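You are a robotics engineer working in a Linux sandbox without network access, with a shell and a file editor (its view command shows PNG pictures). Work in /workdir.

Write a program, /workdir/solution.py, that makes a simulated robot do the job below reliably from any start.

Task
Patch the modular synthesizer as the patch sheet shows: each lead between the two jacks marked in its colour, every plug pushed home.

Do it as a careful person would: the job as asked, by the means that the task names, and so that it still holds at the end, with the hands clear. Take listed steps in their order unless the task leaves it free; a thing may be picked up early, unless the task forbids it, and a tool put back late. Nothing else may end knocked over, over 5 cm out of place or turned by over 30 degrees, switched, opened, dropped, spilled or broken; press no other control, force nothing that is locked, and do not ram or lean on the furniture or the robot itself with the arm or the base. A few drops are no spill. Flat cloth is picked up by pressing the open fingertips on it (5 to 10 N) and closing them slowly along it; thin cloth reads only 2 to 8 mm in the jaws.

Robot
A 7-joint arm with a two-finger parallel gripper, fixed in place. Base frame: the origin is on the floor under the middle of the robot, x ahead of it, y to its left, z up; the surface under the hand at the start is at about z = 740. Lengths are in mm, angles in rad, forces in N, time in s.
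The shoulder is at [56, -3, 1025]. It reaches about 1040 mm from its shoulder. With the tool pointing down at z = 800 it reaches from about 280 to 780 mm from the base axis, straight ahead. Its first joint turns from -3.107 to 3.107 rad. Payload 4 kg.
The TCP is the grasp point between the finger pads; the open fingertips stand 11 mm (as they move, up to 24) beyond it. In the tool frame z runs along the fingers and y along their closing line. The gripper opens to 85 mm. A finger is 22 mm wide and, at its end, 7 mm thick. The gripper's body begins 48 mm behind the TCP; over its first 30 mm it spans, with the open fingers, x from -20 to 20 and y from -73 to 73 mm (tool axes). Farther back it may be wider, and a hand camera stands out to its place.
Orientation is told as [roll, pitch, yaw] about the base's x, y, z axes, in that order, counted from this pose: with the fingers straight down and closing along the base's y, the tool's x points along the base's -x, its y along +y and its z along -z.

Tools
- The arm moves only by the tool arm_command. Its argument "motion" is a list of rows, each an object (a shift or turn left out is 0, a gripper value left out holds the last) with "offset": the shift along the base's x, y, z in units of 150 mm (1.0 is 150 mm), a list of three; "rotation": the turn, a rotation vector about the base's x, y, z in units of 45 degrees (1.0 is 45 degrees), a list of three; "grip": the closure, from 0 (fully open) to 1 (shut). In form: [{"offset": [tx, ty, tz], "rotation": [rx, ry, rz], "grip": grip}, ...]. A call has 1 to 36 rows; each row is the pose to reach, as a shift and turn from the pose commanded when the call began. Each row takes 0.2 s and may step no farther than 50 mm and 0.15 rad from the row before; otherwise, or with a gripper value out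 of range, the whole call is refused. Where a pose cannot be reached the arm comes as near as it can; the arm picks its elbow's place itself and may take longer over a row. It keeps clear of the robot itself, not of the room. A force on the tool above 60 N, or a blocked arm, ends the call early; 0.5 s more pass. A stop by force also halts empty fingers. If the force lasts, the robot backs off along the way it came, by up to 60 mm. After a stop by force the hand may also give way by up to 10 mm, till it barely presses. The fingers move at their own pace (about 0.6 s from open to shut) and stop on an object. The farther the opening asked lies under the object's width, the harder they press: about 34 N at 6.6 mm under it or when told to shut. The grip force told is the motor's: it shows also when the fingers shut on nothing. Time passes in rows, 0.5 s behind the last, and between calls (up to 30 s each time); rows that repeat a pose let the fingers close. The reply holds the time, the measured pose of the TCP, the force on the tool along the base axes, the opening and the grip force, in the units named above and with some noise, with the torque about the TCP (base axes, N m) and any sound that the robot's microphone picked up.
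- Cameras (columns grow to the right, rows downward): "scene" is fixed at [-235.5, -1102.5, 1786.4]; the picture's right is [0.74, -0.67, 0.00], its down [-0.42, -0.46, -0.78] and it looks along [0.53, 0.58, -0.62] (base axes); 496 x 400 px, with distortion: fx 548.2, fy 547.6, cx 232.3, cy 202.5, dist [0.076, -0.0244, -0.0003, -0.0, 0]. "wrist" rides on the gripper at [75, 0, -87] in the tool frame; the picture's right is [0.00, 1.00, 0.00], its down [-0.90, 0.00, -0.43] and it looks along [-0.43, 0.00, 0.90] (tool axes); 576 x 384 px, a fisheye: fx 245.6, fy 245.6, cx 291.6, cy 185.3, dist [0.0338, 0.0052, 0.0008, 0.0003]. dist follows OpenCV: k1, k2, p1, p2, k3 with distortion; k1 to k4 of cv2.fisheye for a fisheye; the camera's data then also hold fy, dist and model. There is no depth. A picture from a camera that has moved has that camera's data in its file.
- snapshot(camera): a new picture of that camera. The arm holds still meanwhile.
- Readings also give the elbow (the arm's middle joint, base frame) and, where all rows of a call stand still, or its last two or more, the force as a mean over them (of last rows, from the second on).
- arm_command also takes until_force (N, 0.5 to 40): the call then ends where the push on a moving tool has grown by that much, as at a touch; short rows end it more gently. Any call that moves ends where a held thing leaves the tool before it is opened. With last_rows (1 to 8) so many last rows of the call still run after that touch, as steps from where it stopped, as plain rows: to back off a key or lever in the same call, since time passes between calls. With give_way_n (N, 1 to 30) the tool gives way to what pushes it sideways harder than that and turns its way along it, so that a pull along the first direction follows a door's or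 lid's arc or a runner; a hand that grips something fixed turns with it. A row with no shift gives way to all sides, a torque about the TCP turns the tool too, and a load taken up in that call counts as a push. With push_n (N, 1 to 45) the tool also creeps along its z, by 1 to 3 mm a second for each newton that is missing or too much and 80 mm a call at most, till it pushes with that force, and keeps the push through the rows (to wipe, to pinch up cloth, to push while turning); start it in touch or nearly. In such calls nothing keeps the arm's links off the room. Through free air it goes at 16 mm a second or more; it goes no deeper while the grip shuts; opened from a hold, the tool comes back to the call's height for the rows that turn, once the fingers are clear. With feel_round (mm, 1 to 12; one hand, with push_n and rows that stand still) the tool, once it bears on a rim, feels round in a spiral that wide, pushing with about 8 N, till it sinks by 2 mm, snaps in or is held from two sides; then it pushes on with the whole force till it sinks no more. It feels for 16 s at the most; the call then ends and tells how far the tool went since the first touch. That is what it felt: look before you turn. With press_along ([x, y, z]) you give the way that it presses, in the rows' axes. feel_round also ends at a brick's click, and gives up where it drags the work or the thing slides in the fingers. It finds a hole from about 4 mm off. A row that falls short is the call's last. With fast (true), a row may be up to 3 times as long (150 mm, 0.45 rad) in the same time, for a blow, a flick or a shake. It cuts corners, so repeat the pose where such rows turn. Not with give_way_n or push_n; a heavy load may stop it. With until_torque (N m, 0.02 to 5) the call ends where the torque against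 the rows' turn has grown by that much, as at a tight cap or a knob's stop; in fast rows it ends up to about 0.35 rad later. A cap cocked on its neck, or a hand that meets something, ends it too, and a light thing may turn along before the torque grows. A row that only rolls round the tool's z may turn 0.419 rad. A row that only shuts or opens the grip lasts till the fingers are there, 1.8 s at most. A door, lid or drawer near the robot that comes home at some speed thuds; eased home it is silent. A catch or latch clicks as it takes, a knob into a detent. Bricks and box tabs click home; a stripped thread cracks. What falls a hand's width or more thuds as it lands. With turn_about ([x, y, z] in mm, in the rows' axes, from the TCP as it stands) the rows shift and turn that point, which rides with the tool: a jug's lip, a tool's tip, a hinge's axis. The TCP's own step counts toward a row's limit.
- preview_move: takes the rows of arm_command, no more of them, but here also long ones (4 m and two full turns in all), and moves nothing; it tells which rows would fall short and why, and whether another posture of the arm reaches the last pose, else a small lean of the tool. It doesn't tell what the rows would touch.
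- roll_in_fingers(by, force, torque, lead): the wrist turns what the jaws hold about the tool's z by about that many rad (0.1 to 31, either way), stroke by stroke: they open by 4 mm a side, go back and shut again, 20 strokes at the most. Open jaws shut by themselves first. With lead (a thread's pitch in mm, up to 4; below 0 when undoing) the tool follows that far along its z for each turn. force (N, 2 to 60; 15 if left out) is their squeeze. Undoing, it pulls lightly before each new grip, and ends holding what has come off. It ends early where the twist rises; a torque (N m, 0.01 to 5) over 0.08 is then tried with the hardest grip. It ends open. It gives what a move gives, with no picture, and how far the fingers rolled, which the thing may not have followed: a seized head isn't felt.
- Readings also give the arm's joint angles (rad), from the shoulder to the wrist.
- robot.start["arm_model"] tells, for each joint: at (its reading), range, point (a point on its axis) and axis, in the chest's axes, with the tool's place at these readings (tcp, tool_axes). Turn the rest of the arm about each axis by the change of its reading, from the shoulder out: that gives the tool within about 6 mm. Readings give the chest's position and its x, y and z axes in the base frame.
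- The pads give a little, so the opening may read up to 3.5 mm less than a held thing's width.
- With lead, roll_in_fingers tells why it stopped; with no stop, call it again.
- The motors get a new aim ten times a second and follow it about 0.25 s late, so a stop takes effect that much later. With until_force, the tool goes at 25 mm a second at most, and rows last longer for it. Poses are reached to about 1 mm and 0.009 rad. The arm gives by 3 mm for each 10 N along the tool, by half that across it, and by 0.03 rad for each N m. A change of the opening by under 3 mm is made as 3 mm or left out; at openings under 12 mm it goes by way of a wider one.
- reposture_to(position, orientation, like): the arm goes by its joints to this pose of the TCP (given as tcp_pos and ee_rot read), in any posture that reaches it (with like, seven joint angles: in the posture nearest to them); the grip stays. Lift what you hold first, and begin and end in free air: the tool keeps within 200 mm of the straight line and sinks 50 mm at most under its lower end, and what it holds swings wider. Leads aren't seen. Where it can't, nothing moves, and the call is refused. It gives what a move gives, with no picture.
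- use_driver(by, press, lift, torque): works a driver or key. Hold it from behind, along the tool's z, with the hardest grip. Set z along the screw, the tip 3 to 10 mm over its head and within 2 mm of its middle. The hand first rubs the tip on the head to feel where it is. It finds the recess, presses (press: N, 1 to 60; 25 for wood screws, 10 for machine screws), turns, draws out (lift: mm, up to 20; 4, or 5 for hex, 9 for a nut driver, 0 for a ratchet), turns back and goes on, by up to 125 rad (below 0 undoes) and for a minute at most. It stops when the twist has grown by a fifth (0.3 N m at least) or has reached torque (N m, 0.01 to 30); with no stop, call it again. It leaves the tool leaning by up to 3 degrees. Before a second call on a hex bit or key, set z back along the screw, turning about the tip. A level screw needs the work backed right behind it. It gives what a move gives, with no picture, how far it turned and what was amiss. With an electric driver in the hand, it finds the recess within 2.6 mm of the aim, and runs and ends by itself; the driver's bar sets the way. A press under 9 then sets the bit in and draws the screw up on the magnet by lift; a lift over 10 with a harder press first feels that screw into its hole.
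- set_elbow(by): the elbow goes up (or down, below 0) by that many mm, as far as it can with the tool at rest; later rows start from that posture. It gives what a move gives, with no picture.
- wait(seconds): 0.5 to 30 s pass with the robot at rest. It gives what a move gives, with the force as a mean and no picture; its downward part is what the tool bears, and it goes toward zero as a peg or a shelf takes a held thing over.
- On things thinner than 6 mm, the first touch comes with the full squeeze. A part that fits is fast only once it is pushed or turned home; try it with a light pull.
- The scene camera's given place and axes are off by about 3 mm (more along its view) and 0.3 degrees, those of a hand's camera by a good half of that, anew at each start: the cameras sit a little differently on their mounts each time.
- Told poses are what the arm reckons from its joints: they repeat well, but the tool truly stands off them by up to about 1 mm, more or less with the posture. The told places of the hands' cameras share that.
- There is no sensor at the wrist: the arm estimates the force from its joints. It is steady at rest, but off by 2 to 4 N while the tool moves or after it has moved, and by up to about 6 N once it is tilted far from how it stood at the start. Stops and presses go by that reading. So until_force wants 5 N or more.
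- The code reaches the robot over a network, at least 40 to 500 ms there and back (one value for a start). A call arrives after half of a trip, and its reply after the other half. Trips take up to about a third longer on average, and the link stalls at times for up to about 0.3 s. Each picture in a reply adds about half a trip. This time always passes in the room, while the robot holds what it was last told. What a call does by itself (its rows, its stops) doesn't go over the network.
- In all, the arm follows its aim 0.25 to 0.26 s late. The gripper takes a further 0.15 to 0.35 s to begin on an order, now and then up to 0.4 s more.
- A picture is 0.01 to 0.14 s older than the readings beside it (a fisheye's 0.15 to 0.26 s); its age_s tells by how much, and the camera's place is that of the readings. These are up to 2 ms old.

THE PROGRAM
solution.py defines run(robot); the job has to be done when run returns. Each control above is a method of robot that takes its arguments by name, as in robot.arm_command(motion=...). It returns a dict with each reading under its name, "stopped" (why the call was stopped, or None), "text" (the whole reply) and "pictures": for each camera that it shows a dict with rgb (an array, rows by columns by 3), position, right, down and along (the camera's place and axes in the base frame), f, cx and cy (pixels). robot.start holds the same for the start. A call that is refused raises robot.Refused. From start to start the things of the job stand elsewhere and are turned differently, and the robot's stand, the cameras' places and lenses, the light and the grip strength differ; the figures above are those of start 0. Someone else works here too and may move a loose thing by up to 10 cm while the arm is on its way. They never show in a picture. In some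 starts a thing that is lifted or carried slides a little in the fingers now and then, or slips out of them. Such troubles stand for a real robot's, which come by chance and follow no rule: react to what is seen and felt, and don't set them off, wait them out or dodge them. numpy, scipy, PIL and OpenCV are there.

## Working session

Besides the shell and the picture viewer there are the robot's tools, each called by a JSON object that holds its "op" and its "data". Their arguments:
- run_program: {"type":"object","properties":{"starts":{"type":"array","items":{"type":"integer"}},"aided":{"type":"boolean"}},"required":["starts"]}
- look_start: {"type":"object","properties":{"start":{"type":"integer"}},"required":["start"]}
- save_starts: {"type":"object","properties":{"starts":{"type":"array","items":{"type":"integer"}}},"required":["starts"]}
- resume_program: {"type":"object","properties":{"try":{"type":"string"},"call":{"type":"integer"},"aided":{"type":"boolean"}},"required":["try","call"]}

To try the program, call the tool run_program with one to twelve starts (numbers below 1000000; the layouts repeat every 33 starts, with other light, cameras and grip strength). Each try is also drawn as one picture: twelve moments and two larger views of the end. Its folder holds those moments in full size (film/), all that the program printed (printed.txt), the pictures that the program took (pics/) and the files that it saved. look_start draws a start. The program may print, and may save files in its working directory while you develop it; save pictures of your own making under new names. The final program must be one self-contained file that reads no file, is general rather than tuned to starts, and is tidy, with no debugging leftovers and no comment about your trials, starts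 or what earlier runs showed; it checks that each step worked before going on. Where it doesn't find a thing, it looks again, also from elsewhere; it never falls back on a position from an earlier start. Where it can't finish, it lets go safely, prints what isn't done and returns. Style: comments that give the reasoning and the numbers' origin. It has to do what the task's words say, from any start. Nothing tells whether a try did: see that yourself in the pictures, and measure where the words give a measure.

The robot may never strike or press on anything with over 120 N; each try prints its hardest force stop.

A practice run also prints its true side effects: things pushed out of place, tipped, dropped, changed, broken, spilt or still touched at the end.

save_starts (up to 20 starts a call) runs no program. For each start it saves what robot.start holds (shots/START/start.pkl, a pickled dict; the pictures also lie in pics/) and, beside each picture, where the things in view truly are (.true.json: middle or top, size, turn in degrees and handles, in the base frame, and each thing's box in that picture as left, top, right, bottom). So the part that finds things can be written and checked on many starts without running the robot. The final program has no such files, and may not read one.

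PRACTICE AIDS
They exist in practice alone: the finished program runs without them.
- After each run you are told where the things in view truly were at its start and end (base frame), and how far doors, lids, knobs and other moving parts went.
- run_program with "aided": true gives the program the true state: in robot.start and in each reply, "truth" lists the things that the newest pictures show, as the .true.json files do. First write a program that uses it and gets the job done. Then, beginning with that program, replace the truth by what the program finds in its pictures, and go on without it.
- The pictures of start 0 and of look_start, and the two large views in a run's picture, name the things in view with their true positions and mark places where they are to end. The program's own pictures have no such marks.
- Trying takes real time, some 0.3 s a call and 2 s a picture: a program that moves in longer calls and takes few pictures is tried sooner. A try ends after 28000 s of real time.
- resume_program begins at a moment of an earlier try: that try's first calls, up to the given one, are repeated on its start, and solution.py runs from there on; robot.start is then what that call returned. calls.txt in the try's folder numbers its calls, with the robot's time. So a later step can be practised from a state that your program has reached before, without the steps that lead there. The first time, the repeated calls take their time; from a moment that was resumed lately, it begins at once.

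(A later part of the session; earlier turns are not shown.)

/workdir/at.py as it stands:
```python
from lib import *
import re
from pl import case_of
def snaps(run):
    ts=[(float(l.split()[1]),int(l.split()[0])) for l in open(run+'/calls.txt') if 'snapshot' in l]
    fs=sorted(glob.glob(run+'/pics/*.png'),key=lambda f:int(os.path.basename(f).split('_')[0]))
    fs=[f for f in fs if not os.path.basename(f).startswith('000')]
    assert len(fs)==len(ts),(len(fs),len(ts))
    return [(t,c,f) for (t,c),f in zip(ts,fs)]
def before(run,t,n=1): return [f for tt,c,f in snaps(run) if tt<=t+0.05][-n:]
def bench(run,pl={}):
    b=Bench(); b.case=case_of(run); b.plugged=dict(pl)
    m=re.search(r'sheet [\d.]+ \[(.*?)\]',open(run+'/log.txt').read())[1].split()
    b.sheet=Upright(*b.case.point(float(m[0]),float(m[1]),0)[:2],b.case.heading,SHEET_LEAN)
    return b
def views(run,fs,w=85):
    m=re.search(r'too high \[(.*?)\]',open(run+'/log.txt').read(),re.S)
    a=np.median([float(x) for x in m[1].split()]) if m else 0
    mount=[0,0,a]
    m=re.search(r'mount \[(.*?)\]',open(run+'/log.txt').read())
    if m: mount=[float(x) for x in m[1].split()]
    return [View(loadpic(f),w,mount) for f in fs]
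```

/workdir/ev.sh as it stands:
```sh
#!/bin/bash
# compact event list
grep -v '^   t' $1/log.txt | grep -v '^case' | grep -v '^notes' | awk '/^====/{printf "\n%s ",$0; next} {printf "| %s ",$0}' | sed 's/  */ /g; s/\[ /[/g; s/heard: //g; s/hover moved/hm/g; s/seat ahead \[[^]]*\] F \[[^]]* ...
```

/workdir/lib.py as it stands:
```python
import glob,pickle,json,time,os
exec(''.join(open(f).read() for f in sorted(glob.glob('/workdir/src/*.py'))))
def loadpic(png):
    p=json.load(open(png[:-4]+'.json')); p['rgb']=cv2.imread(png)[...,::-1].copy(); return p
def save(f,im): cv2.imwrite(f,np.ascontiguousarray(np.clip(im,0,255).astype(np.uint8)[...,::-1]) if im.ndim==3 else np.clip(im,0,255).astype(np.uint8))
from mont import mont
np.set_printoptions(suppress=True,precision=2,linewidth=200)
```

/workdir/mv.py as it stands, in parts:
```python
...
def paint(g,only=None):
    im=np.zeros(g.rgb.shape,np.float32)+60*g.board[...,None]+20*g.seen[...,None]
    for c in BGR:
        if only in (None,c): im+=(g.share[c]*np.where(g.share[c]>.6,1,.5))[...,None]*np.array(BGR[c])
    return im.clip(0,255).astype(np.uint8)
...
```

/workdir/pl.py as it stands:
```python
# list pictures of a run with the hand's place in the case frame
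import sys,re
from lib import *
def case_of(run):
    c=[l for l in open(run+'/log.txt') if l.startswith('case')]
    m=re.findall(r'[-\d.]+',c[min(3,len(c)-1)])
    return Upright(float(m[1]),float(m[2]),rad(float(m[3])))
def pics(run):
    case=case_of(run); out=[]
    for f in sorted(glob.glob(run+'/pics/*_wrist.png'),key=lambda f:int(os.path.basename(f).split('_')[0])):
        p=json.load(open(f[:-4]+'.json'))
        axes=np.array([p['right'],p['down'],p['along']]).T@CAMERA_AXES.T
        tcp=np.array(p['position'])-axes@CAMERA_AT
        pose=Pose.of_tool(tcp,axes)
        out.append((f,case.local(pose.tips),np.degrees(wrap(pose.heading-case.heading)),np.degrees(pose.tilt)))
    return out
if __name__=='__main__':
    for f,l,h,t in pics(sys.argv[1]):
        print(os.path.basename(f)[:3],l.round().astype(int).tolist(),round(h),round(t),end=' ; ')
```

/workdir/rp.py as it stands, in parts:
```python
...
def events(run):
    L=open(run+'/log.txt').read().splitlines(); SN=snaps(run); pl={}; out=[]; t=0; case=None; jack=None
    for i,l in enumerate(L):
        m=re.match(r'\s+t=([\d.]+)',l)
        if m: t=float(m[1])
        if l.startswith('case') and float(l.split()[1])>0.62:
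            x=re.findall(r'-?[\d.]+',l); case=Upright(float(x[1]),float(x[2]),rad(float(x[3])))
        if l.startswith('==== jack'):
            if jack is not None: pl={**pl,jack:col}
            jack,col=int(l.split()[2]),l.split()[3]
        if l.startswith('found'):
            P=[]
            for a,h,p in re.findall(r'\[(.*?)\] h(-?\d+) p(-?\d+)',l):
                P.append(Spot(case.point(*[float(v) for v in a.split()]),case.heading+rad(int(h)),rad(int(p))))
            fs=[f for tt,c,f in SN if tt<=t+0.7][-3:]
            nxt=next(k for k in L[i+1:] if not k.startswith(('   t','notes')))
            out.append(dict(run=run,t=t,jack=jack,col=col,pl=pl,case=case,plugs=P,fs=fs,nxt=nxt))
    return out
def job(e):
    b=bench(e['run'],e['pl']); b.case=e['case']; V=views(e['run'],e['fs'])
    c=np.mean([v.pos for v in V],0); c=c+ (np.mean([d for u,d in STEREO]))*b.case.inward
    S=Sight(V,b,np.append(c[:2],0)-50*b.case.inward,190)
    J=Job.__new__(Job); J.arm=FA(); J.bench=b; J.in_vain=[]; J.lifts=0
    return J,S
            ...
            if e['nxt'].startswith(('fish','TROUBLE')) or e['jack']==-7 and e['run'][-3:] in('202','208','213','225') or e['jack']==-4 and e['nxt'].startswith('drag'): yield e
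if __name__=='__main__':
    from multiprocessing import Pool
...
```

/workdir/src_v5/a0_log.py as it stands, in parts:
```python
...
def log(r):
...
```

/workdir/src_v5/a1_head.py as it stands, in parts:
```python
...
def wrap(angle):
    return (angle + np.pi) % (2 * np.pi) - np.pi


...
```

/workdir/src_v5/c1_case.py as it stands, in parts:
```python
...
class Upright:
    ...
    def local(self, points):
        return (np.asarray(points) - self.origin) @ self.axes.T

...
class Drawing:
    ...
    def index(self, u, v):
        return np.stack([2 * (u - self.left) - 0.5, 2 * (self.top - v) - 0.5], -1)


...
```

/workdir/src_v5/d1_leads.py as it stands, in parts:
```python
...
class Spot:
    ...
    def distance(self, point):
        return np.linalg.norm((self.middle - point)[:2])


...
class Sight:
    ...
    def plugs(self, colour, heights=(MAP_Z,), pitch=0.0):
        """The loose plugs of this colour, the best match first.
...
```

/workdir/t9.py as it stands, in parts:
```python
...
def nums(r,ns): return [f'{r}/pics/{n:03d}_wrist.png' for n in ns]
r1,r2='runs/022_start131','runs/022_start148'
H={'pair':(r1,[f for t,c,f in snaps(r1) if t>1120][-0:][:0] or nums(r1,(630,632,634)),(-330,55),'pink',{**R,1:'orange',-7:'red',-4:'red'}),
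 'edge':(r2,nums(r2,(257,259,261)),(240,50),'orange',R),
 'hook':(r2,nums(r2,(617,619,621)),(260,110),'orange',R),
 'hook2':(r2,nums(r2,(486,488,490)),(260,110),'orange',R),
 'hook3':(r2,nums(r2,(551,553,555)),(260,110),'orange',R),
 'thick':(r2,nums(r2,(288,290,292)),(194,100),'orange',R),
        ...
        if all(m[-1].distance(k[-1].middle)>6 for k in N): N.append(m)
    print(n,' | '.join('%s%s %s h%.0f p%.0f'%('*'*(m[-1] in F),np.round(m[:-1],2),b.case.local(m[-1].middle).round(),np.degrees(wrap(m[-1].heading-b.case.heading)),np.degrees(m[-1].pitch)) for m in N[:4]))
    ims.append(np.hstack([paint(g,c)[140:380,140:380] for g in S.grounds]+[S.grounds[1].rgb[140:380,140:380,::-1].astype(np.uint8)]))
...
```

View /workdir/runs/025_start244/film.png

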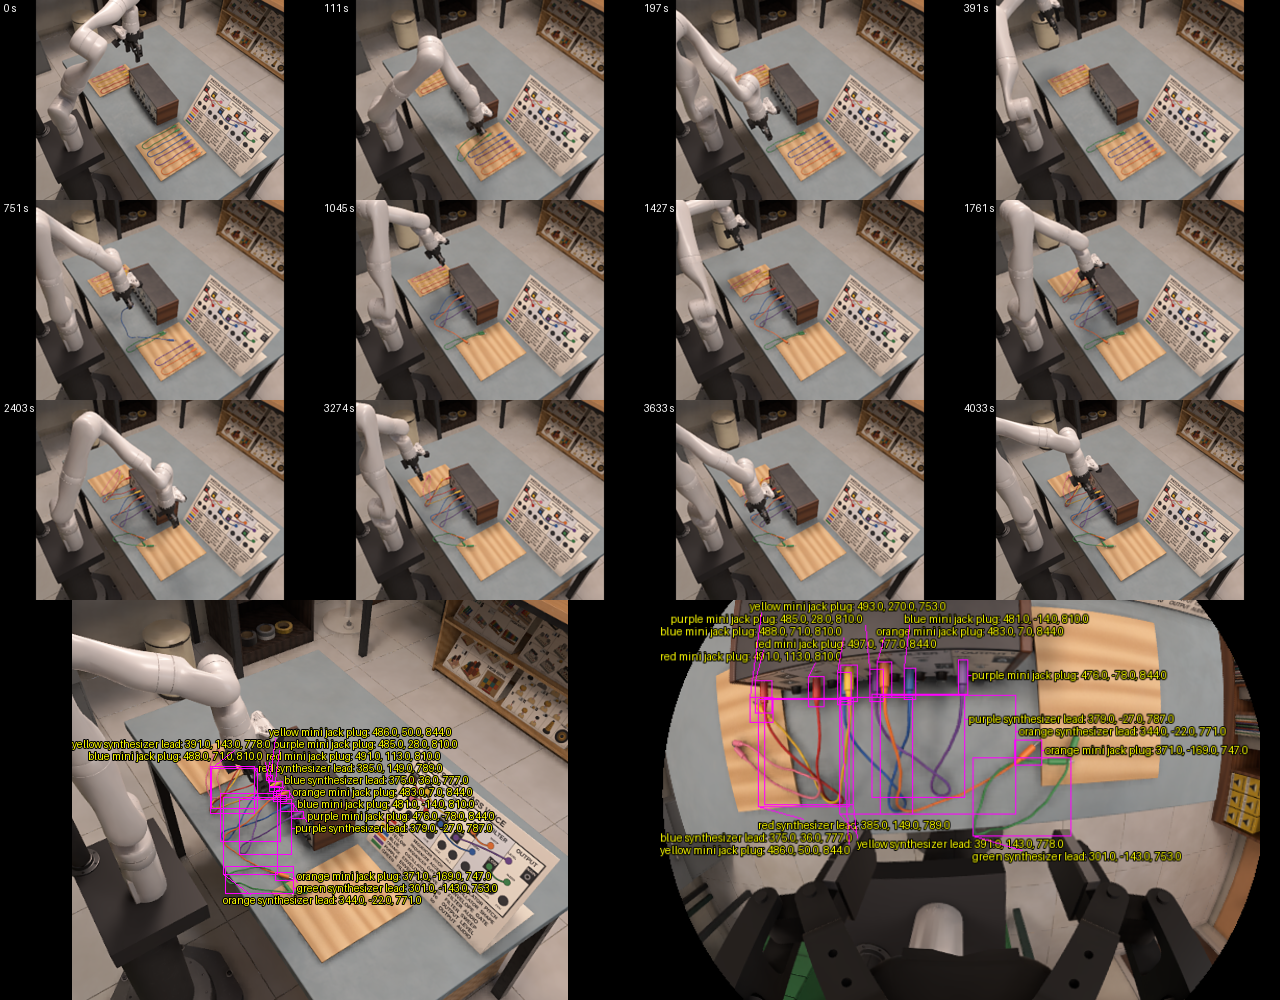

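```bash
cd /workdir && R=runs/025_start244; sed -n "86,200p" $R/log.txt | cut -c1-260 | sed 's/mean force.*//'; sed -n 1,36p $R/log.txt | grep -v "^   t" | cut -c1-200
```

```text
   t=189.6 p=[368.8, -320.2, 936.2] f=[0.2, -0.8, 1.0] w=84.8 j=[-1.1, 0.4, -0.3, 1.8, 0.0, 0.8, 0.7]  
notes [ 0.83  0.57  0.05  1.93  0.66 -0.02] [220. 195. 749.] -11 [ 0.83  0.58  0.04  1.89  0.67 -0.01] [219. 196. 749.] -12
   t=194.9 p=[171.5, -313.7, 936.1] f=[-1.4, -0.5, 0.2] w=84.8 j=[-1.7, 0.2, -0.3, 2.1, -0.1, 0.8, 1.4]  
   t=196.7 p=[261.5, -205.7, 936.0] f=[0.7, -0.1, 0.2] w=84.8 j=[-1.4, 0.0, -0.5, 2.2, -0.2, 0.8, 1.0]  
   t=198.6 p=[219.0, -112.9, 936.5] f=[0.7, -1.3, 0.7] w=84.8 j=[-1.4, -0.3, -0.5, 2.5, -0.3, 0.8, 1.1]  
notes [ 0.83  0.71  0.05  3.8   0.99 -0.25] [219.  79. 750.] -5
   t=203.6 p=[300.9, -121.5, 935.8] f=[0.9, -1.0, -0.2] w=84.8 j=[-1.4, -0.0, -0.8, 2.3, -0.2, 0.7, 0.6]  
   t=205.6 p=[389.0, -12.7, 936.5] f=[1.3, -0.7, 0.4] w=84.8 j=[-0.7, 0.1, -0.8, 2.2, 0.2, 0.7, -0.2]  
   t=207.5 p=[319.4, 107.1, 935.7] f=[0.5, -1.2, 0.0] w=84.8 j=[-0.4, 0.0, -0.9, 2.3, 0.2, 0.7, -0.7]  
notes 
   t=213.2 p=[399.0, -140.2, 936.0] f=[-0.2, -0.2, 0.9] w=84.8 j=[-0.9, 0.2, -0.6, 2.1, 0.1, 0.7, 0.2]  
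   t=215.2 p=[468.7, -261.2, 935.7] f=[0.0, -0.9, 1.3] w=84.8 j=[-1.0, 0.5, -0.5, 1.7, 0.2, 0.9, 0.4]  
   t=217.0 p=[378.8, -368.9, 936.2] f=[1.2, -1.8, 0.2] w=84.8 j=[-1.3, 0.5, -0.5, 1.7, 0.1, 0.9, 0.7]  
notes 
   t=221.8 p=[348.2, -266.2, 936.5] f=[0.7, -0.7, 0.6] w=84.8 j=[-1.3, 0.3, -0.6, 2.0, 0.1, 0.8, 0.6]  
   t=223.7 p=[417.7, -387.8, 935.9] f=[1.1, -0.1, 0.6] w=84.8 j=[-1.2, 0.6, -0.5, 1.5, 0.2, 1.0, 0.6]  
   t=225.7 p=[327.5, -495.0, 936.0] f=[-0.2, -0.6, -0.2] w=84.8 j=[-1.4, 0.7, -0.5, 1.3, 0.2, 1.1, 0.9]  
notes 
   t=231.1 p=[363.6, -312.0, 936.2] f=[-0.9, -2.0, 1.4] w=84.8 j=[-1.3, 0.4, -0.5, 1.8, 0.1, 0.8, 0.6]  
   t=233.0 p=[453.4, -204.6, 935.8] f=[-0.3, -1.7, 0.1] w=84.8 j=[-0.9, 0.4, -0.5, 1.8, 0.2, 0.8, 0.3]  
   t=234.8 p=[383.2, -82.9, 936.1] f=[-0.6, -1.9, 0.7] w=84.8 j=[-0.8, 0.1, -0.6, 2.2, 0.1, 0.7, 0.1]  
notes [0.85 0.62 0.06 2.65 0.78 0.  ] [219. 196. 744.] -3 [ 0.81  0.63  0.05  3.34  0.94 -0.02] [248. 197. 749.] 5
   t=240.2 p=[249.9, -117.0, 936.3] f=[1.3, -1.2, 1.0] w=84.8 j=[-1.1, -0.2, -0.3, 2.4, -0.2, 0.8, 0.8]  
   t=242.2 p=[320.7, -239.3, 936.1] f=[0.7, -0.4, 0.5] w=84.8 j=[-1.1, 0.2, -0.3, 2.1, -0.1, 0.8, 0.8]  
   t=244.1 p=[229.5, -346.0, 936.7] f=[-1.0, -0.8, 1.0] w=84.8 j=[-1.4, 0.3, -0.2, 1.9, -0.1, 0.9, 1.2]  
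notes 
   t=251.3 p=[317.9, 78.4, 936.4] f=[-0.4, -1.2, 0.4] w=84.8 j=[-1.1, -0.1, -1.3, 2.3, -0.1, 0.7, -0.2]  
   t=253.5 p=[406.7, 185.6, 935.4] f=[-0.2, -1.1, 0.1] w=84.8 j=[-1.7, -0.5, -1.9, 2.0, -0.5, 0.9, -0.0]  
   t=255.3 p=[336.6, 306.8, 936.3] f=[-0.7, -1.1, 1.2] w=84.8 j=[-1.4, -0.6, -1.9, 1.9, -0.5, 1.0, -0.4]  
notes 
   t=260.6 p=[508.1, -159.9, 936.5] f=[0.4, -0.9, 1.3] w=84.8 j=[-2.9, -0.6, -2.2, 1.7, -0.7, 1.0, 0.9]  
   t=262.7 p=[570.0, -265.0, 936.4] f=[-0.1, -0.9, 1.6] w=84.8 j=[-3.1, -1.1, -1.5, 1.4, -1.3, 1.7, 1.2]  out of reach, approached as far as the arm can: row 5 (row 5: joint 1 at its end (1 is at the shoulder); short by 18.0 mm and 0.0 rad)
TROUBLE the arm fell short of its aim
   t=263.5 p=[570.0, -264.8, 936.9] f=[-0.1, -0.9, 1.6] w=84.8 j=[-3.1, -1.1, -1.5, 1.4, -1.3, 1.7, 1.2]  
   t=264.2 p=[570.0, -264.8, 936.9] f=[-0.2, -1.0, 1.6] w=84.8 j=[-3.1, -1.1, -1.5, 1.4, -1.3, 1.7, 1.2]  
   t=265.0 p=[570.0, -264.8, 936.9] f=[-0.2, -1.0, 1.6] w=84.8 j=[-3.1, -1.1, -1.5, 1.4, -1.3, 1.7, 1.2]  
   t=265.8 p=[570.0, -264.8, 936.9] f=[-0.1, -1.0, 1.7] w=84.8 j=[-3.1, -1.1, -1.5, 1.4, -1.3, 1.7, 1.2]  
   t=266.9 p=[569.7, -263.2, 961.5] f=[-1.0, -0.1, 0.0] w=84.8 j=[-3.1, -1.1, -1.5, 1.3, -1.2, 1.7, 1.2]  out of reach, approached as far as the arm can: row 2 (row 2: joint 1 at its end (1 is at the shoulder); short by 5.0 mm and 0.0 rad)
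TROUBLE the arm fell short of its aim
   t=267.6 p=[569.6, -263.1, 961.1] f=[-1.1, -0.1, 0.0] w=84.8 j=[-3.1, -1.1, -1.5, 1.3, -1.2, 1.7, 1.2]  
   t=268.4 p=[569.6, -263.1, 961.1] f=[-1.1, -0.2, 0.1] w=84.8 j=[-3.1, -1.1, -1.5, 1.3, -1.2, 1.7, 1.2]  
   t=269.1 p=[569.7, -263.1, 961.1] f=[-1.0, -0.1, 0.0] w=84.8 j=[-3.1, -1.1, -1.5, 1.3, -1.2, 1.7, 1.2]  
   t=269.9 p=[569.6, -263.1, 961.1] f=[-1.0, -0.1, 0.1] w=84.8 j=[-3.1, -1.1, -1.5, 1.3, -1.2, 1.7, 1.2]  
   t=270.8 p=[570.2, -262.1, 981.8] f=[1.0, -1.2, 0.0] w=84.8 j=[-3.1, -1.0, -1.6, 1.3, -1.2, 1.7, 1.2]  out of reach, approached as far as the arm can: row 2 (row 2: joint 1 at its end (1 is at the shoulder); short by 11.0 mm and 0.0 rad)
TROUBLE the arm fell short of its aim
   t=271.6 p=[570.0, -262.2, 981.6] f=[1.0, -1.2, 0.1] w=84.8 j=[-3.1, -1.0, -1.6, 1.3, -1.2, 1.7, 1.2]  
   t=272.3 p=[570.0, -262.2, 981.6] f=[1.0, -1.1, 0.0] w=84.8 j=[-3.1, -1.0, -1.6, 1.3, -1.2, 1.7, 1.2]  
   t=273.1 p=[570.0, -262.2, 981.6] f=[1.0, -1.2, 0.1] w=84.8 j=[-3.1, -1.0, -1.6, 1.3, -1.2, 1.7, 1.2]  
   t=273.8 p=[570.0, -262.2, 981.6] f=[0.9, -1.2, 0.0] w=84.8 j=[-3.1, -1.0, -1.6, 1.3, -1.2, 1.7, 1.2]  
   t=274.8 p=[570.6, -261.2, 992.7] f=[0.6, 0.2, 0.8] w=84.8 j=[-3.1, -1.0, -1.6, 1.3, -1.2, 1.7, 1.2]  out of reach, approached as far as the arm can: row 2 (row 2: joint 1 at its end (1 is at the shoulder); short by 10.0 mm and 0.0 rad)
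TROUBLE the arm fell short of its aim
   t=275.5 p=[570.6, -261.2, 992.8] f=[0.7, 0.1, 0.8] w=84.8 j=[-3.1, -1.0, -1.6, 1.3, -1.2, 1.7, 1.2]  
   t=276.3 p=[570.6, -261.2, 992.8] f=[0.6, 0.2, 0.7] w=84.8 j=[-3.1, -1.0, -1.6, 1.3, -1.2, 1.7, 1.2]  
   t=277.1 p=[570.6, -261.2, 992.8] f=[0.6, 0.2, 0.7] w=84.8 j=[-3.1, -1.0, -1.6, 1.3, -1.2, 1.7, 1.2]  
   t=277.8 p=[570.6, -261.2, 992.8] f=[0.7, 0.1, 0.8] w=84.8 j=[-3.1, -1.0, -1.6, 1.3, -1.2, 1.7, 1.2]  
   t=278.8 p=[571.4, -259.1, 1004.3] f=[0.9, -1.3, 0.6] w=84.8 j=[-3.1, -1.0, -1.5, 1.3, -1.2, 1.7, 1.1]  out of reach, approached as far as the arm can: row 2 (row 2: joint 1 at its end (1 is at the shoulder); short by 20.0 mm and 0.0 rad)
TROUBLE the arm fell short of its aim
   t=279.5 p=[571.3, -259.2, 1004.2] f=[0.9, -1.2, 0.7] w=84.8 j=[-3.1, -1.0, -1.5, 1.3, -1.2, 1.7, 1.1]  
   t=280.3 p=[571.3, -259.2, 1004.2] f=[0.8, -1.1, 0.6] w=84.8 j=[-3.1, -1.0, -1.5, 1.3, -1.2, 1.7, 1.1]  
   t=281.0 p=[571.3, -259.2, 1004.2] f=[0.9, -1.2, 0.6] w=84.8 j=[-3.1, -1.0, -1.5, 1.3, -1.2, 1.7, 1.1]  
   t=281.8 p=[571.3, -259.2, 1004.2] f=[0.9, -1.1, 0.6] w=84.8 j=[-3.1, -1.0, -1.5, 1.3, -1.2, 1.7, 1.1]  
==== jack 4 green
   t=282.7 p=[572.1, -258.4, 1014.1] f=[-0.1, -1.1, -0.4] w=84.8 j=[-3.1, -1.0, -1.5, 1.2, -1.2, 1.7, 1.1]  out of reach, approached as far as the arm can: row 2 (row 2: joint 1 at its end (1 is at the shoulder); short by 9.0 mm and 0.0 rad)
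   t=290.5 p=[484.8, -111.8, 1024.7] f=[0.2, -1.1, 2.1] w=84.8 j=[-0.3, 0.3, -0.0, 1.5, 0.0, 1.3, 0.2]  
   t=292.3 p=[387.2, -90.9, 937.1] f=[1.9, -0.6, 1.3] w=84.8 j=[-0.3, 0.1, -0.0, 2.2, -0.1, 0.7, 0.3]  
   t=294.3 p=[459.4, -213.4, 935.1] f=[1.5, 0.2, 0.6] w=84.8 j=[-0.5, 0.4, 0.0, 1.8, -0.1, 0.8, 0.5]  
   t=296.2 p=[368.6, -319.7, 936.9] f=[0.4, -0.8, 0.6] w=84.8 j=[-0.8, 0.4, 0.1, 1.8, -0.2, 0.9, 0.9]  
notes [ 0.85  0.58  0.03  1.88  0.64 -0.01] [220. 196. 749.] -13
   t=301.9 p=[300.2, -121.4, 936.1] f=[0.4, -1.3, 0.6] w=84.8 j=[-0.6, -0.0, -0.0, 2.3, -0.1, 0.7, 0.6]  
   t=303.8 p=[390.0, -13.6, 936.3] f=[0.4, -1.1, 0.9] w=84.8 j=[-0.3, 0.1, -0.3, 2.2, 0.1, 0.7, -0.1]  
   t=305.6 p=[319.8, 106.8, 935.6] f=[0.6, -1.2, 0.4] w=84.8 j=[-0.0, 0.0, -0.5, 2.3, 0.1, 0.7, -0.7]  
notes 
   t=311.9 p=[398.7, -140.2, 936.3] f=[-0.4, -0.7, 0.3] w=84.8 j=[-0.5, 0.2, -0.1, 2.1, -0.1, 0.7, 0.4]  
   t=313.9 p=[469.0, -260.9, 936.2] f=[0.6, -1.1, 0.0] w=84.8 j=[-0.7, 0.4, -0.1, 1.7, -0.1, 0.9, 0.6]  
   t=315.8 p=[379.3, -369.1, 936.4] f=[0.0, -1.3, 1.5] w=84.8 j=[-1.0, 0.4, -0.1, 1.7, -0.1, 0.9, 0.9]  
notes 
   t=321.2 p=[347.9, -265.6, 936.4] f=[1.3, -1.1, -0.1] w=84.8 j=[-0.9, 0.2, -0.1, 2.0, -0.1, 0.8, 0.8]  
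   t=323.1 p=[417.9, -388.2, 936.8] f=[-0.1, -0.1, 1.6] w=84.8 j=[-0.9, 0.5, -0.0, 1.5, -0.1, 1.0, 0.9]  
   t=325.1 p=[327.6, -495.3, 936.5] f=[1.3, -1.2, 1.0] w=84.8 j=[-1.2, 0.6, -0.0, 1.4, -0.2, 1.1, 1.1]  
notes [ 0.91  0.54  0.6   2.78  0.85 -0.29] [250. 172. 750.] -3
   t=331.1 p=[364.0, -310.9, 935.9] f=[1.0, -1.5, 0.7] w=84.8 j=[-0.9, 0.3, -0.1, 1.8, -0.1, 0.8, 0.9]  
   t=333.0 p=[453.7, -203.2, 936.8] f=[1.2, -0.8, -0.2] w=84.8 j=[-0.6, 0.3, -0.1, 1.9, -0.1, 0.8, 0.5]  
   t=334.8 p=[382.7, -82.5, 936.0] f=[1.0, -0.7, 0.8] w=84.8 j=[-0.4, 0.1, -0.1, 2.2, -0.0, 0.7, 0.2]  
notes 
   t=340.2 p=[250.6, -117.0, 936.3] f=[1.3, -0.8, 0.8] w=84.8 j=[-0.6, -0.2, 0.1, 2.4, -0.1, 0.7, 0.7]  
   t=342.1 p=[319.8, -238.5, 936.0] f=[0.8, -1.6, 1.2] w=84.8 j=[-0.7, 0.2, 0.2, 2.1, -0.2, 0.8, 0.9]  
   t=344.1 p=[230.2, -345.9, 937.0] f=[-0.3, -1.1, 0.9] w=84.8 j=[-1.1, 0.3, 0.2, 2.0, -0.3, 0.9, 1.4]  
notes 
   t=351.4 p=[317.5, 77.9, 936.1] f=[0.7, -1.7, 1.2] w=84.8 j=[-0.4, -0.0, -0.7, 2.3, 0.1, 0.7, -0.5]  
   t=353.3 p=[407.1, 186.1, 935.6] f=[1.2, -1.5, 1.2] w=84.8 j=[-0.0, 0.3, -0.7, 2.0, 0.5, 0.8, -1.1]  
   t=355.2 p=[337.0, 307.2, 935.7] f=[0.4, -1.7, 0.7] w=84.8 j=[0.4, 0.4, -0.7, 1.9, 0.5, 1.0, -1.5]  
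notes 
   t=360.4 p=[507.9, -160.4, 936.7] f=[0.3, -0.7, 0.7] w=84.8 j=[-0.8, 0.5, -0.7, 1.7, 0.3, 0.9, -0.0]  
   t=362.3 p=[578.0, -280.8, 936.0] f=[-0.2, -0.7, 1.0] w=84.8 j=[-0.8, 0.7, -0.6, 1.3, 0.4, 1.1, 0.2]  
   t=364.1 p=[487.4, -388.5, 936.1] f=[0.6, -1.0, 1.8] w=84.8 j=[-1.1, 0.7, -0.6, 1.3, 0.3, 1.1, 0.4]  
notes [0.92 0.41 0.07 1.92 0.91 0.  ] [247.  94. 751.] 1 [0.9  0.54 0.02 3.53 1.31 0.  ] [216.  98. 747.] 6 [ 0.82  0.76  0.53  2.14  0.51 -0.35] [244.  54. 752.] 2
   t=369.6 p=[267.5, -284.8, 936.5] f=[0.0, -1.6, 0.9] w=84.8 j=[-1.8, 0.3, -0.8, 2.0, 0.1, 0.8, 0.8]  
   t=371.4 p=[358.2, -177.3, 936.2] f=[0.5, 0.0, -0.6] w=84.8 j=[-1.3, 0.2, -0.9, 2.1, 0.2, 0.7, 0.3]  
   t=373.3 p=[288.6, -57.0, 936.2] f=[1.4, -1.0, 1.1] w=84.8 j=[-1.4, -0.2, -0.9, 2.4, -0.4, 0.8, 0.7]  
notes 
   t=380.6 p=[433.0, 258.5, 935.8] f=[0.6, 0.0, 1.1] w=84.8 j=[-1.7, -0.7, -1.8, 1.8, -0.7, 1.1, -0.0]  
   t=382.4 p=[522.8, 366.2, 936.0] f=[0.2, -0.8, 1.0] w=84.8 j=[-1.9, -0.9, -1.9, 1.3, -0.8, 1.3, -0.2]  
   t=384.3 p=[452.7, 487.6, 936.8] f=[1.1, -0.8, 2.4] w=84.8 j=[-1.8, -1.0, -1.9, 1.0, -0.8, 1.4, -0.5]  
notes 
TROUBLE no loose green plug was found
   t=386.6 p=[453.2, 487.0, 936.4] f=[1.7, -1.2, 1.1] w=84.8 j=[-1.8, -1.0, -1.9, 1.0, -0.8, 1.4, -0.5]  
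   t=387.4 p=[453.2, 487.0, 936.4] f=[1.8, -1.2, 1.1] w=84.8 j=[-1.8, -1.0, -1.9, 1.0, -0.8, 1.4, -0.5]  
   t=388.1 p=[453.2, 487.0, 936.4] f=[1.8, -1.2, 1.1] w=84.8 j=[-1.8, -1.0, -1.9, 1.0, -0.8, 1.4, -0.5]  
   t=388.9 p=[453.2, 487.0, 936.4] f=[1.7, -1.2, 1.1] w=84.8 j=[-1.8, -1.0, -1.9, 1.0, -0.8, 1.4, -0.5]  
   t=390.9 p=[453.0, 487.4, 1023.1] f=[-0.4, -1.3, 0.7] w=84.8 j=[-1.8, -0.9, -1.9, 0.8, -0.8, 1.6, -0.6]  
TROUBLE the robot refused a move: it found no way there; nothing moved
   t=391.8 p=[452.9, 487.4, 1023.2] f=[-0.4, -1.2, 0.6] w=84.8 j=[-1.8, -0.9, -1.9, 0.8, -0.8, 1.6, -0.6]  
   t=392.5 p=[452.9, 487.4, 1023.2] f=[-0.5, -1.3, 0.6] w=84.8 j=[-1.8, -0.9, -1.9, 0.8, -0.8, 1.6, -0.6]  
   t=393.3 p=[453.0, 487.4, 1023.2] f=[-0.5, -1.2, 0.6] w=84.8 j=[-1.8, -0.9, -1.9, 0.8, -0.8, 1.6, -0.6]  
   t=394.0 p=[452.9, 487.4, 1023.2] f=[-0.5, -1.3, 0.7] w=84.8 j=[-1.8, -0.9, -1.9, 0.8, -0.8, 1.6, -0.6]  
case 0.88 [491.2  25.2] -4.44
sheet 0.89 [ 410. -177.  740.]
case 0.93 [494.9  28. ] -4.90
mount [ 1.   0.  -0.7] of 14
case 0.91 [496.4  26.7] -4.96
[6, 4, 2, -2, 5, 0, 3, 1, -7, -4, -6, -3, -5, -1]
==== jack 6 green
notes [0.99 0.58 0.08 9.3  3.36 0.01] [254. -77. 755.] -3 [0.99 0.58 0.08 9.29 3.35 0.01] [254. -77. 755.] -3 [0.98 0.55 0.08 8.91 3.31 0.02] [225. -74. 755.] -2
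found green [225. -74. 754.] h4 p0 [254. -77. 754.] h5 p0
drag to [236.  90. 754.]
pinched 3.2 at [230.   1. 751.] touch 748.9
```

```bash
cd /workdir && ./ev.sh runs/025_start244 | sed 's/| gap [-0-9]* None [0-9.]* //g; s/TROUBLE/T!/g' | cut -c1-900 | head -24; python3 - <<'E'
from at import *
run='runs/025_start244'
S=snaps(run)
pick=lambda t:[f for tt,c,f in S if tt<=t+0.6][-1]
ims=[cv2.imread(pick(t)) for t in (107.5,117.2,142.0,185.7,187.7,189.6)]
ims[1]=cv2.resize(ims[1][110:270,170:410],(576,384),interpolation=cv2.INTER_CUBIC)
ims[2]=cv2.resize(ims[2][110:270,170:410],(576,384),interpolation=cv2.INTER_CUBIC)
cv2.imwrite('v/z.png',np.vstack([np.hstack(ims[:3]),np.hstack(ims[3:])]))
E
```

```text
| sheet 0.89 [410 -177 740] | mount [1 0 -0.7] of 14 | [6, 4, 2, -2, 5, 0, 3, 1, -7, -4, -6, -3, -5, -1] 
== 6 green | f [225 -74 754] h4 [254 -77 754] h5 | drag to [236 90 754] | pinched 3.2 at [230 1 751] touch 748.9 | f [225 11 754] h4 [258 -23 754] h11 | hm 0.9 m0.98 | picked w=10.2 touch 747.5 r -2.4 m [3.8 0.8 21.5] | slip 0.3 w=10.2 | felt 6 depth 4.4 off [1.7 -4.4 -7.9] | slip -0.7 w=10.9 | felt 6 depth 3.5 off [1.6 -3.5 -10.2] | T! the green plug did not find its jack | T! the arm fell short of its aim | T! the arm fell short of its aim | T! the arm fell short of its aim | T! the arm fell short of its aim | T! the arm fell short of its aim 
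== 4 green | T! no loose green plug was found | T! the robot refused a move: it f way there; nothing moved | T! no loose green plug was found | T! no loose green plug was found | T! the arm fell short of its aim | T! the arm fell short of its aim 
== 2 blue | T! the arm fell short of its aim | T! the arm fell short of its aim | T! the arm fell short of its aim | T! the arm fell short of its aim | f [284 -79 754] h4 [314 -82 754] h4 | drag to [291 11 754] | pinched 3.5 at [287 -34 752] touch 746.7 | f [284 -35 754] h3 [315 -60 754] h7 | hm 0.2 m0.99 | picked w=10.2 touch 747.5 r -2.4 m [4.4 -0.6 21.5] | slip 0.2 w=10.2 | felt 2 depth 8.0 off [0.6 -8 -3.1] | S 12.8 snap | S 13.6 
== -2 blue | f [282 2 754] h-51 | hm 2.0 m0.99 | picked w=10.2 touch 747.6 r -2.3 m [3 -0.9 21.8] | slip 0.0 w=10.9 | felt -2 depth 7.3 off [0.1 -7.3 -2.4] | S 8.6 | S 13.1 snap | S 13.2 
== 5 purple | f [340 -84 754] h5 [370 -87 754] h4 | hm 0.7 m0.99 | picked w=10.9 touch 747.0 r 0.0 m [3 0.1 18.8] | slip 0.8 w=10.2 | felt 5 depth 9.0 off [0.7 -9 0.3] | S 13.8 snap | S 14.7 
== 0 purple | f [259 57 754] h-47 | drag to [112 183 754] | pinched 3.2 at [183 127 750] touch 739.6 | f [195 122 746] h-55 | drag to [117 166 754] | pinched 3.5 at [157 145 743] touch 739.3 | f [182 146 746] h-81 | hm 2.6 m0.99 | picked w=10.2 touch 740.7 r -1.2 m [3.8 0.3 21.6] | slip 0.0 w=10.9 | felt 0 depth 9.3 off [0.2 -9.3 -2.4] | S 13.9 snap | S 13.9 
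== 1 orange | f [398 -88 754] h4 [428 -90 754] h4 | hm 0.6 m0.98 | picked w=10.2 touch 747.1 r 0.0 m [4.6 -0.2 19.1] | slip 0.5 w=10.2 | felt 1 depth 8.8 off [0.6 -8.8 0 ] | S 13.4 snap | S 14.6 
== -7 red | f [-216 -37 754] h5 [-246 -33 754] h6 | drag to [-214 82 754] | pinched 3.2 at [-209 22 750] touch 749.3 | f [-216 23 754] h2 [-242 9 754] h0 | hm 0.9 m0.99 | picked w=10.9 touch 747.8 r -2.1 m [3.2 -0.3 21.3] | slip 0.5 w=10.9 | felt -7 depth 9.2 off [0.8 -9.2 -2.8] | S 13.5 snap | S 14.4 
== -4 red | f [-237 20 754] h24 | drag to [-179 141 754] | pinched 2.9 at [-212 74 750] touch 749.4 | f [-236 79 754] h53 | hm 1.1 m0.98 | picked w=10.2 touch 747.7 r -2.2 m [3 0.3 21.3] | slip -0.4 w=10.2 | felt -4 depth 10.0 off [1.1 -10 -2.5] | S 14.9 snap | S 15.0 
== -6 pink | f [-331 -26 754] h6 [-361 -22 754] h6 | hm 0.6 m0.99 | picked w=10.2 touch 747.3 r 0.0 m [3.6 0 19.1] | slip 0.8 w=10.2 | room 0.2 lean [10 25] | T! no room for the fingers at the jack | f [-333 -25 754] h12 | drag to [-315 63 754] | pinched 3.2 at [-323 19 752] touch 746.4 | f [-324 17 754] h16 [-349 -2 754] h1 | hm 1.0 m0.99 | picked w=10.2 touch 747.4 r 0.0 m [4.2 0.4 19.3] | slip 2.0 w=10.2 | room 0.2 lean [10 25] | T! no room for the fingers at the jack | T! no loose pink plug was found | gap -6 3.0 0.32 | T! the arm fell short of its aim | T! the arm fell short of its aim | T! the arm fell short of its aim 
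== -3 pink | T! the arm fell short of its aim | T! the arm fell short of its aim | T! no loose pink plug was found | T! the arm fell short of its aim | T! the arm fell short of its aim | T! the arm fell short of its aim 
== -1 yellow | T! the arm fell short of its aim | T! the arm fell short of its aim | f [-273 -30 754] h6 [-303 -27 754] h5 | drag to [-264 60 754] | pinched 3.5 at [-269 15 752] touch 746.4 | f [-269 11 754] h12 [-301 -11 754] h5 | hm 0.2 m0.98 | picked w=10.2 touch 747.2 r 0.0 m [4.8 -0.1 19.3] | slip 1.0 w=10.2 | felt -1 depth 9.9 off [1 -9.9 0.1] | S 15.4 snap | S 15.5 
==== check | gap -7 0.75 0.05 | gap -4 1.0 0.05 | gap -2 0.0 0.04 | gap -1 0.0 0.02 | gap 0 -0.25 0.02 | gap 1 -1.25 0.04 | gap 2 0.5 0.04 | gap 5 0.25 0.02 
== 6 green | T! no loose green plug was found | T! the arm fell short of its aim | T! the arm fell short of its aim | T! the arm fell short of its aim | T! the arm fell short of its aim | f [222 132 746] h3 | drag to [211 141 754] | pinched 3.2 at [195 199 740] touch 739.4 | f [190 -11 746] h-15 [234 -19 755] h-16 p7 | drag to [357 184 754] | pinched 3.2 at [194 157 755] touch 740.0 | f [204 96 747] h61 p7 [239 63 754] h39 | hm 2.4 m0.98 | picked w=10.9 touch 747.3 r 0.0 m [4.4 -0.7 19.3] | slip 0.2 w=10.2 | room 0.3 lean [10 25] | T! no room for the fingers at the jack 
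== 4 green | f [182 79 746] h34 [239 62 755] h36 p7 | drag to [253 231 754] | pinched 2.9 at [261 186 747] touch 739.3 | f [199 107 746] h25 [254 85 754] h16 | hm 1.4 m0.99 | picked w=10.2 touch 740.2 r -1.7 m [3.1 0.2 21.4] | slip 0.0 w=10.2 | room 0.0 lean [10 0] | T! no room for the fingers at the jack | f [216 91 746] h-1 [260 95 755] h-47 p-6 | drag to [87 213 754] | pinched 3.2 at [132 206 769] touch 740.0 | f [203 94 746] h-31 [223 127 754] h-54 | hm 1.6 m0.99 | picked w=10.9 touch 740.7 r -1.2 m [3 -0.7 21.3] | slip 0.0 w=10.9 | room 0.0 lean [10 0] | T! no room for the fingers at the jack | f [205 91 746] h-15 [247 124 754] h-63 | fish [155 185 779] [155 185 949] [278 98 949] [290 90 888] [234 170 774] | pinched 2.9 at [155 185 757] touch 743.1 | f [275 93 755] h-17 p8 | hm 1.2 m0.99 | picked w=10.2 touch 746.4 r -1.9 m [2.8 -0.2 17.8] | slip 0.0 w=10.2 | room 0.0 lean [10 0] | 
== -6 pink | f [-308 10 754] h59 [-332 18 754] h36 | drag to [-277 88 754] | pinched 3.5 at [-306 54 753] touch 746.0 | f [-303 19 754] h52 [-306 54 754] h36 | hm 1.4 m0.99 | picked w=10.2 touch 746.7 r 0.0 m [3.9 -0.8 18.6] | slip 0.2 w=10.2 | room 0.0 lean [10 0] | T! no room for the fingers at the jack | f [-304 18 754] h64 [-325 42 754] h59 | hm 1.7 m0.99 | picked w=10.2 touch 746.8 r 0.0 m [4.1 0.1 18.7] | slip 0.8 w=10.2 | room 0.0 lean [10 25] | T! no room for the fingers at the jack | f [-306 15 754] h81 [-325 38 754] h72 | drag to [-241 71 754] | pinched 3.5 at [-282 53 754] touch 745.8 | f [-285 55 754] h65 [-300 22 754] h81 | hm 1.6 m0.99 | picked w=10.2 touch 747.0 r 0.0 m [4.1 -0.4 18.9] | slip 0.5 w=10.2 | room 0.2 lean [10 25] | T! no room for the fingers at the jack | f [-284 29 754] h72 [-284 57 754] h59 | hm 2.2 m0.98 | picked w=10.2 touch 746.7 r 0.0 m [3.8 -0.3 18.7]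 
== -3 pink | T! no loose pink plug was found | T! no loose pink plug was found | T! no loose pink plug was found | T! no loose pink plug was found | T! no loose pink plug was found | T! no loose pink plug was found 
==== check | gap -7 0.5 0.05 | gap -4 0.5 0.05 | gap -2 0.25 0.03 | gap -1 0.0 0.02 | gap 0 -0.5 0.01 | gap 1 0.25 0.04 | gap 2 0.75 0.04 | gap 5 0.25 0.02 
== 6 green | T! no loose green plug was found | f [192 209 780] h122 p13 | fish [224 187 801] [224 187 914] [290 90 914] [290 90 818] [262 130 767] | pinched 0.0 at [224 187 779] touch 740.0 | T! the fingers closed to 0.0 mm, not on one cable | T! no loose green plug was found | T! no loose green plug was found | T! no loose green plug was found | T! no loose green plug was found 
== 4 green 
== -6 pink 
== -3 pink 
==== check | gap -7 0.5 0.05 | gap -4 0.5 0.06 | gap -2 0.0 0.03 | gap -1 0.25 0.03 | gap 0 0.25 0.01 | gap 1 0.5 0.04 | gap 2 0.75 0.03 | gap 5 0.75 0.02 
```

View /workdir/v/z.png

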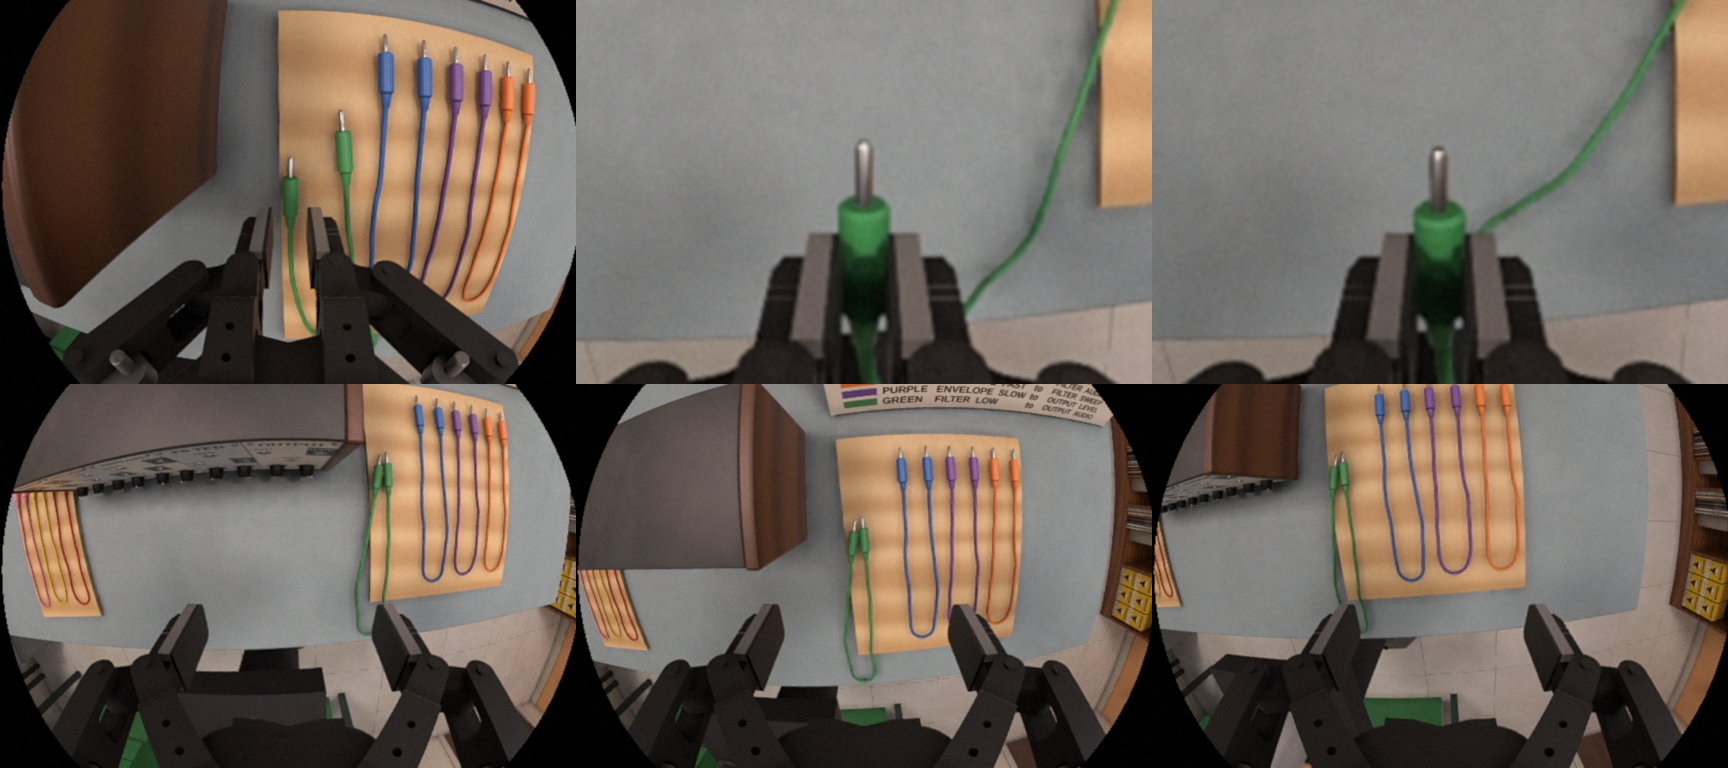

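```bash
cd /workdir && for r in runs/02[345]_*; do echo -n "${r:14}: "; grep "^picked" $r/log.txt | awk '{printf "%s ", $4}' | cut -c1-110; echo; done | grep . ; cat > t10.py <<'E'
from rp import *
from mv import paint
def at_time(run,t,col,pl={}):
    fs=[f for tt,c,f in snaps(run) if tt<=t+0.7][-3:]
    return dict(run=run,t=t,jack=0,col=col,pl=pl,case=case_of(run),plugs=[],fs=fs,nxt='')
r='runs/025_start244'
C=[at_time(r,189.6,'green'),at_time(r,296.2,'green'),at_time(r,234.8,'green')]
L=open(r+'/log.txt').read()
for key in ('==== jack -3 pink',):
  for m in re.finditer(key,L):
    seg=L[m.end():]; seg=seg[:seg.index('notes')]; C.append(at_time(r,float(re.findall(r't=([\d.]+)',seg)[-1]),'pink'))
seg=L[[m.end() for m in re.finditer('==== jack 6 green',L)][2]:]; seg=seg[:seg.index('notes')]; C.append(at_time(r,float(re.findall(r't=([\d.]+)',seg)[-1]),'green'))
import t9
e=at_time('runs/022_start131',0,'pink'); e['fs']=t9.H['pair'][1]; C.append(e)
if __name__=='__main__':
  ims=[]
  for e in C:
    J,S=job(e); b=J.bench; t=time.time(); F=S.plugs(e['col'],np.arange(744,790,3.)); N=[]; t=time.time()-t
    for m in S.notes:
        if all(m[-1].distance(k[-1].middle)>4 for k in N): N.append(m)
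    print(e['t'],'%.1fs'%t,' | '.join('%s%s %s h%.0f p%.0f'%('*'*(m[-1] in F),np.round(m[:-1],2),b.case.local(m[-1].middle).round(),np.degrees(wrap(m[-1].heading-b.case.heading)),np.degrees(m[-1].pitch)) for m in N[:5]))
    g=S.grounds[1]; ims.append(np.vstack([paint(g,e['col'])[130:390,130:390],g.rgb[130:390,130:390,::-1].astype(np.uint8)]))
  cv2.imwrite('v/z.png',np.hstack(ims))
E
python3 t10.py
```

```text
131: 749.3 749.4 749.5 742.5 749.5 741.4 749.3 748.9 749.5 749.6 749.4 749.3 749.4 749.3 
148: 749.2 749.2 749.4 749.3 749.4 749.5 749.3 749.3 749.4 749.5 749.3 749.5 749.4 749.6 
170: 749.5 749.5 749.6 749.6 749.4 749.4 749.7 749.5 749.5 749.5 749.7 749.4 744.4 741.7 
185: 749.6 749.5 749.8 749.7 749.7 749.4 749.6 749.5 749.5 741.7 749.6 749.4 749.6 749.5 749.5 
202: 749.1 749.2 749.1 749.2 749.3 749.3 749.2 749.2 749.2 749.2 741.5 749.3 749.2 749.2 749.2 
205: 749.5 749.7 749.6 749.5 749.6 749.6 749.5 749.7 749.9 749.6 749.6 749.4 749.7 741.3 
208: 749.0 749.3 749.6 749.2 749.1 749.3 749.2 749.2 749.4 741.5 749.3 749.4 749.2 749.4 
213: 749.7 749.4 749.5 749.3 749.4 748.6 749.4 749.3 749.4 741.8 749.5 748.5 749.4 749.5 
216: 750.1 750.1 750.3 750.1 750.4 750.1 750.2 747.9 750.0 749.9 750.0 750.2 750.0 750.1 
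219: 749.6 741.6 749.4 741.7 749.5 741.7 749.5 749.5 749.6 749.4 749.5 749.4 749.4 749.5 
221: 749.4 749.5 749.5 749.7 749.6 749.3 749.5 741.6 749.3 749.6 749.5 749.6 749.6 749.5 
225: 749.5 749.6 749.4 749.7 749.8 749.5 749.5 749.3 749.6 740.0 749.7 749.5 749.6 749.7 749.5 
237: 749.4 749.4 749.3 749.3 749.5 749.3 749.4 749.7 749.6 749.3 749.5 749.5 749.4 749.4 
240: 749.7 749.7 749.6 749.7 749.8 749.7 749.9 749.6 749.8 749.7 749.7 749.7 749.6 749.7 
241: 749.6 749.5 749.5 749.3 749.5 749.6 749.4 741.6 749.5 749.3 749.5 749.6 749.5 749.7 
244: 747.5 747.5 747.6 747.0 740.7 747.1 747.8 747.7 747.3 747.4 747.2 747.3 740.2 740.7 746.4 746.7 746.8 747.0 74
248: 749.9 749.7 749.9 749.8 749.8 749.8 749.9 749.8 749.8 750.0 750.1 750.1 750.0 749.9 
250: 748.8 749.0 749.0 749.3 748.9 749.2 748.8 749.2 749.1 749.3 748.9 749.1 749.7 749.1 
253: 749.2 749.4 749.0 749.1 749.4 749.2 749.3 748.8 749.1 749.1 749.1 749.3 749.0 749.0 
255: 749.8 749.6 749.5 749.8 749.6 749.7 741.8 749.9 748.2 749.6 749.9 749.9 749.8 749.6 749.8 
256: 749.6 749.5 749.5 749.3 749.8 749.4 749.4 749.3 749.2 749.5 749.6 749.5 749.5 749.5 
259: 749.1 749.5 749.2 749.2 749.2 749.4 741.4 749.0 749.3 749.0 749.3 749.3 749.3 749.2 749.4 749.2 
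260: 748.8 749.0 748.6 748.8 748.8 741.3 748.6 741.0 748.8 748.6 748.9 749.0 748.9 748.6 
261: 748.9 749.1 749.0 749.1 749.0 748.9 749.0 749.2 749.2 748.0 748.8 749.5 748.9 749.1 Traceback (most recent call last):
  File "/workdir/t10.py", line 11, in <module>
    seg=L[m.end():]; seg=seg[:seg.index('notes')]; C.append(at_time(r,float(re.findall(r't=([\d.]+)',seg)[-1]),'pink'))
                              ~~~~~~~~~^^^^^^^^^
ValueError: substring not found
```

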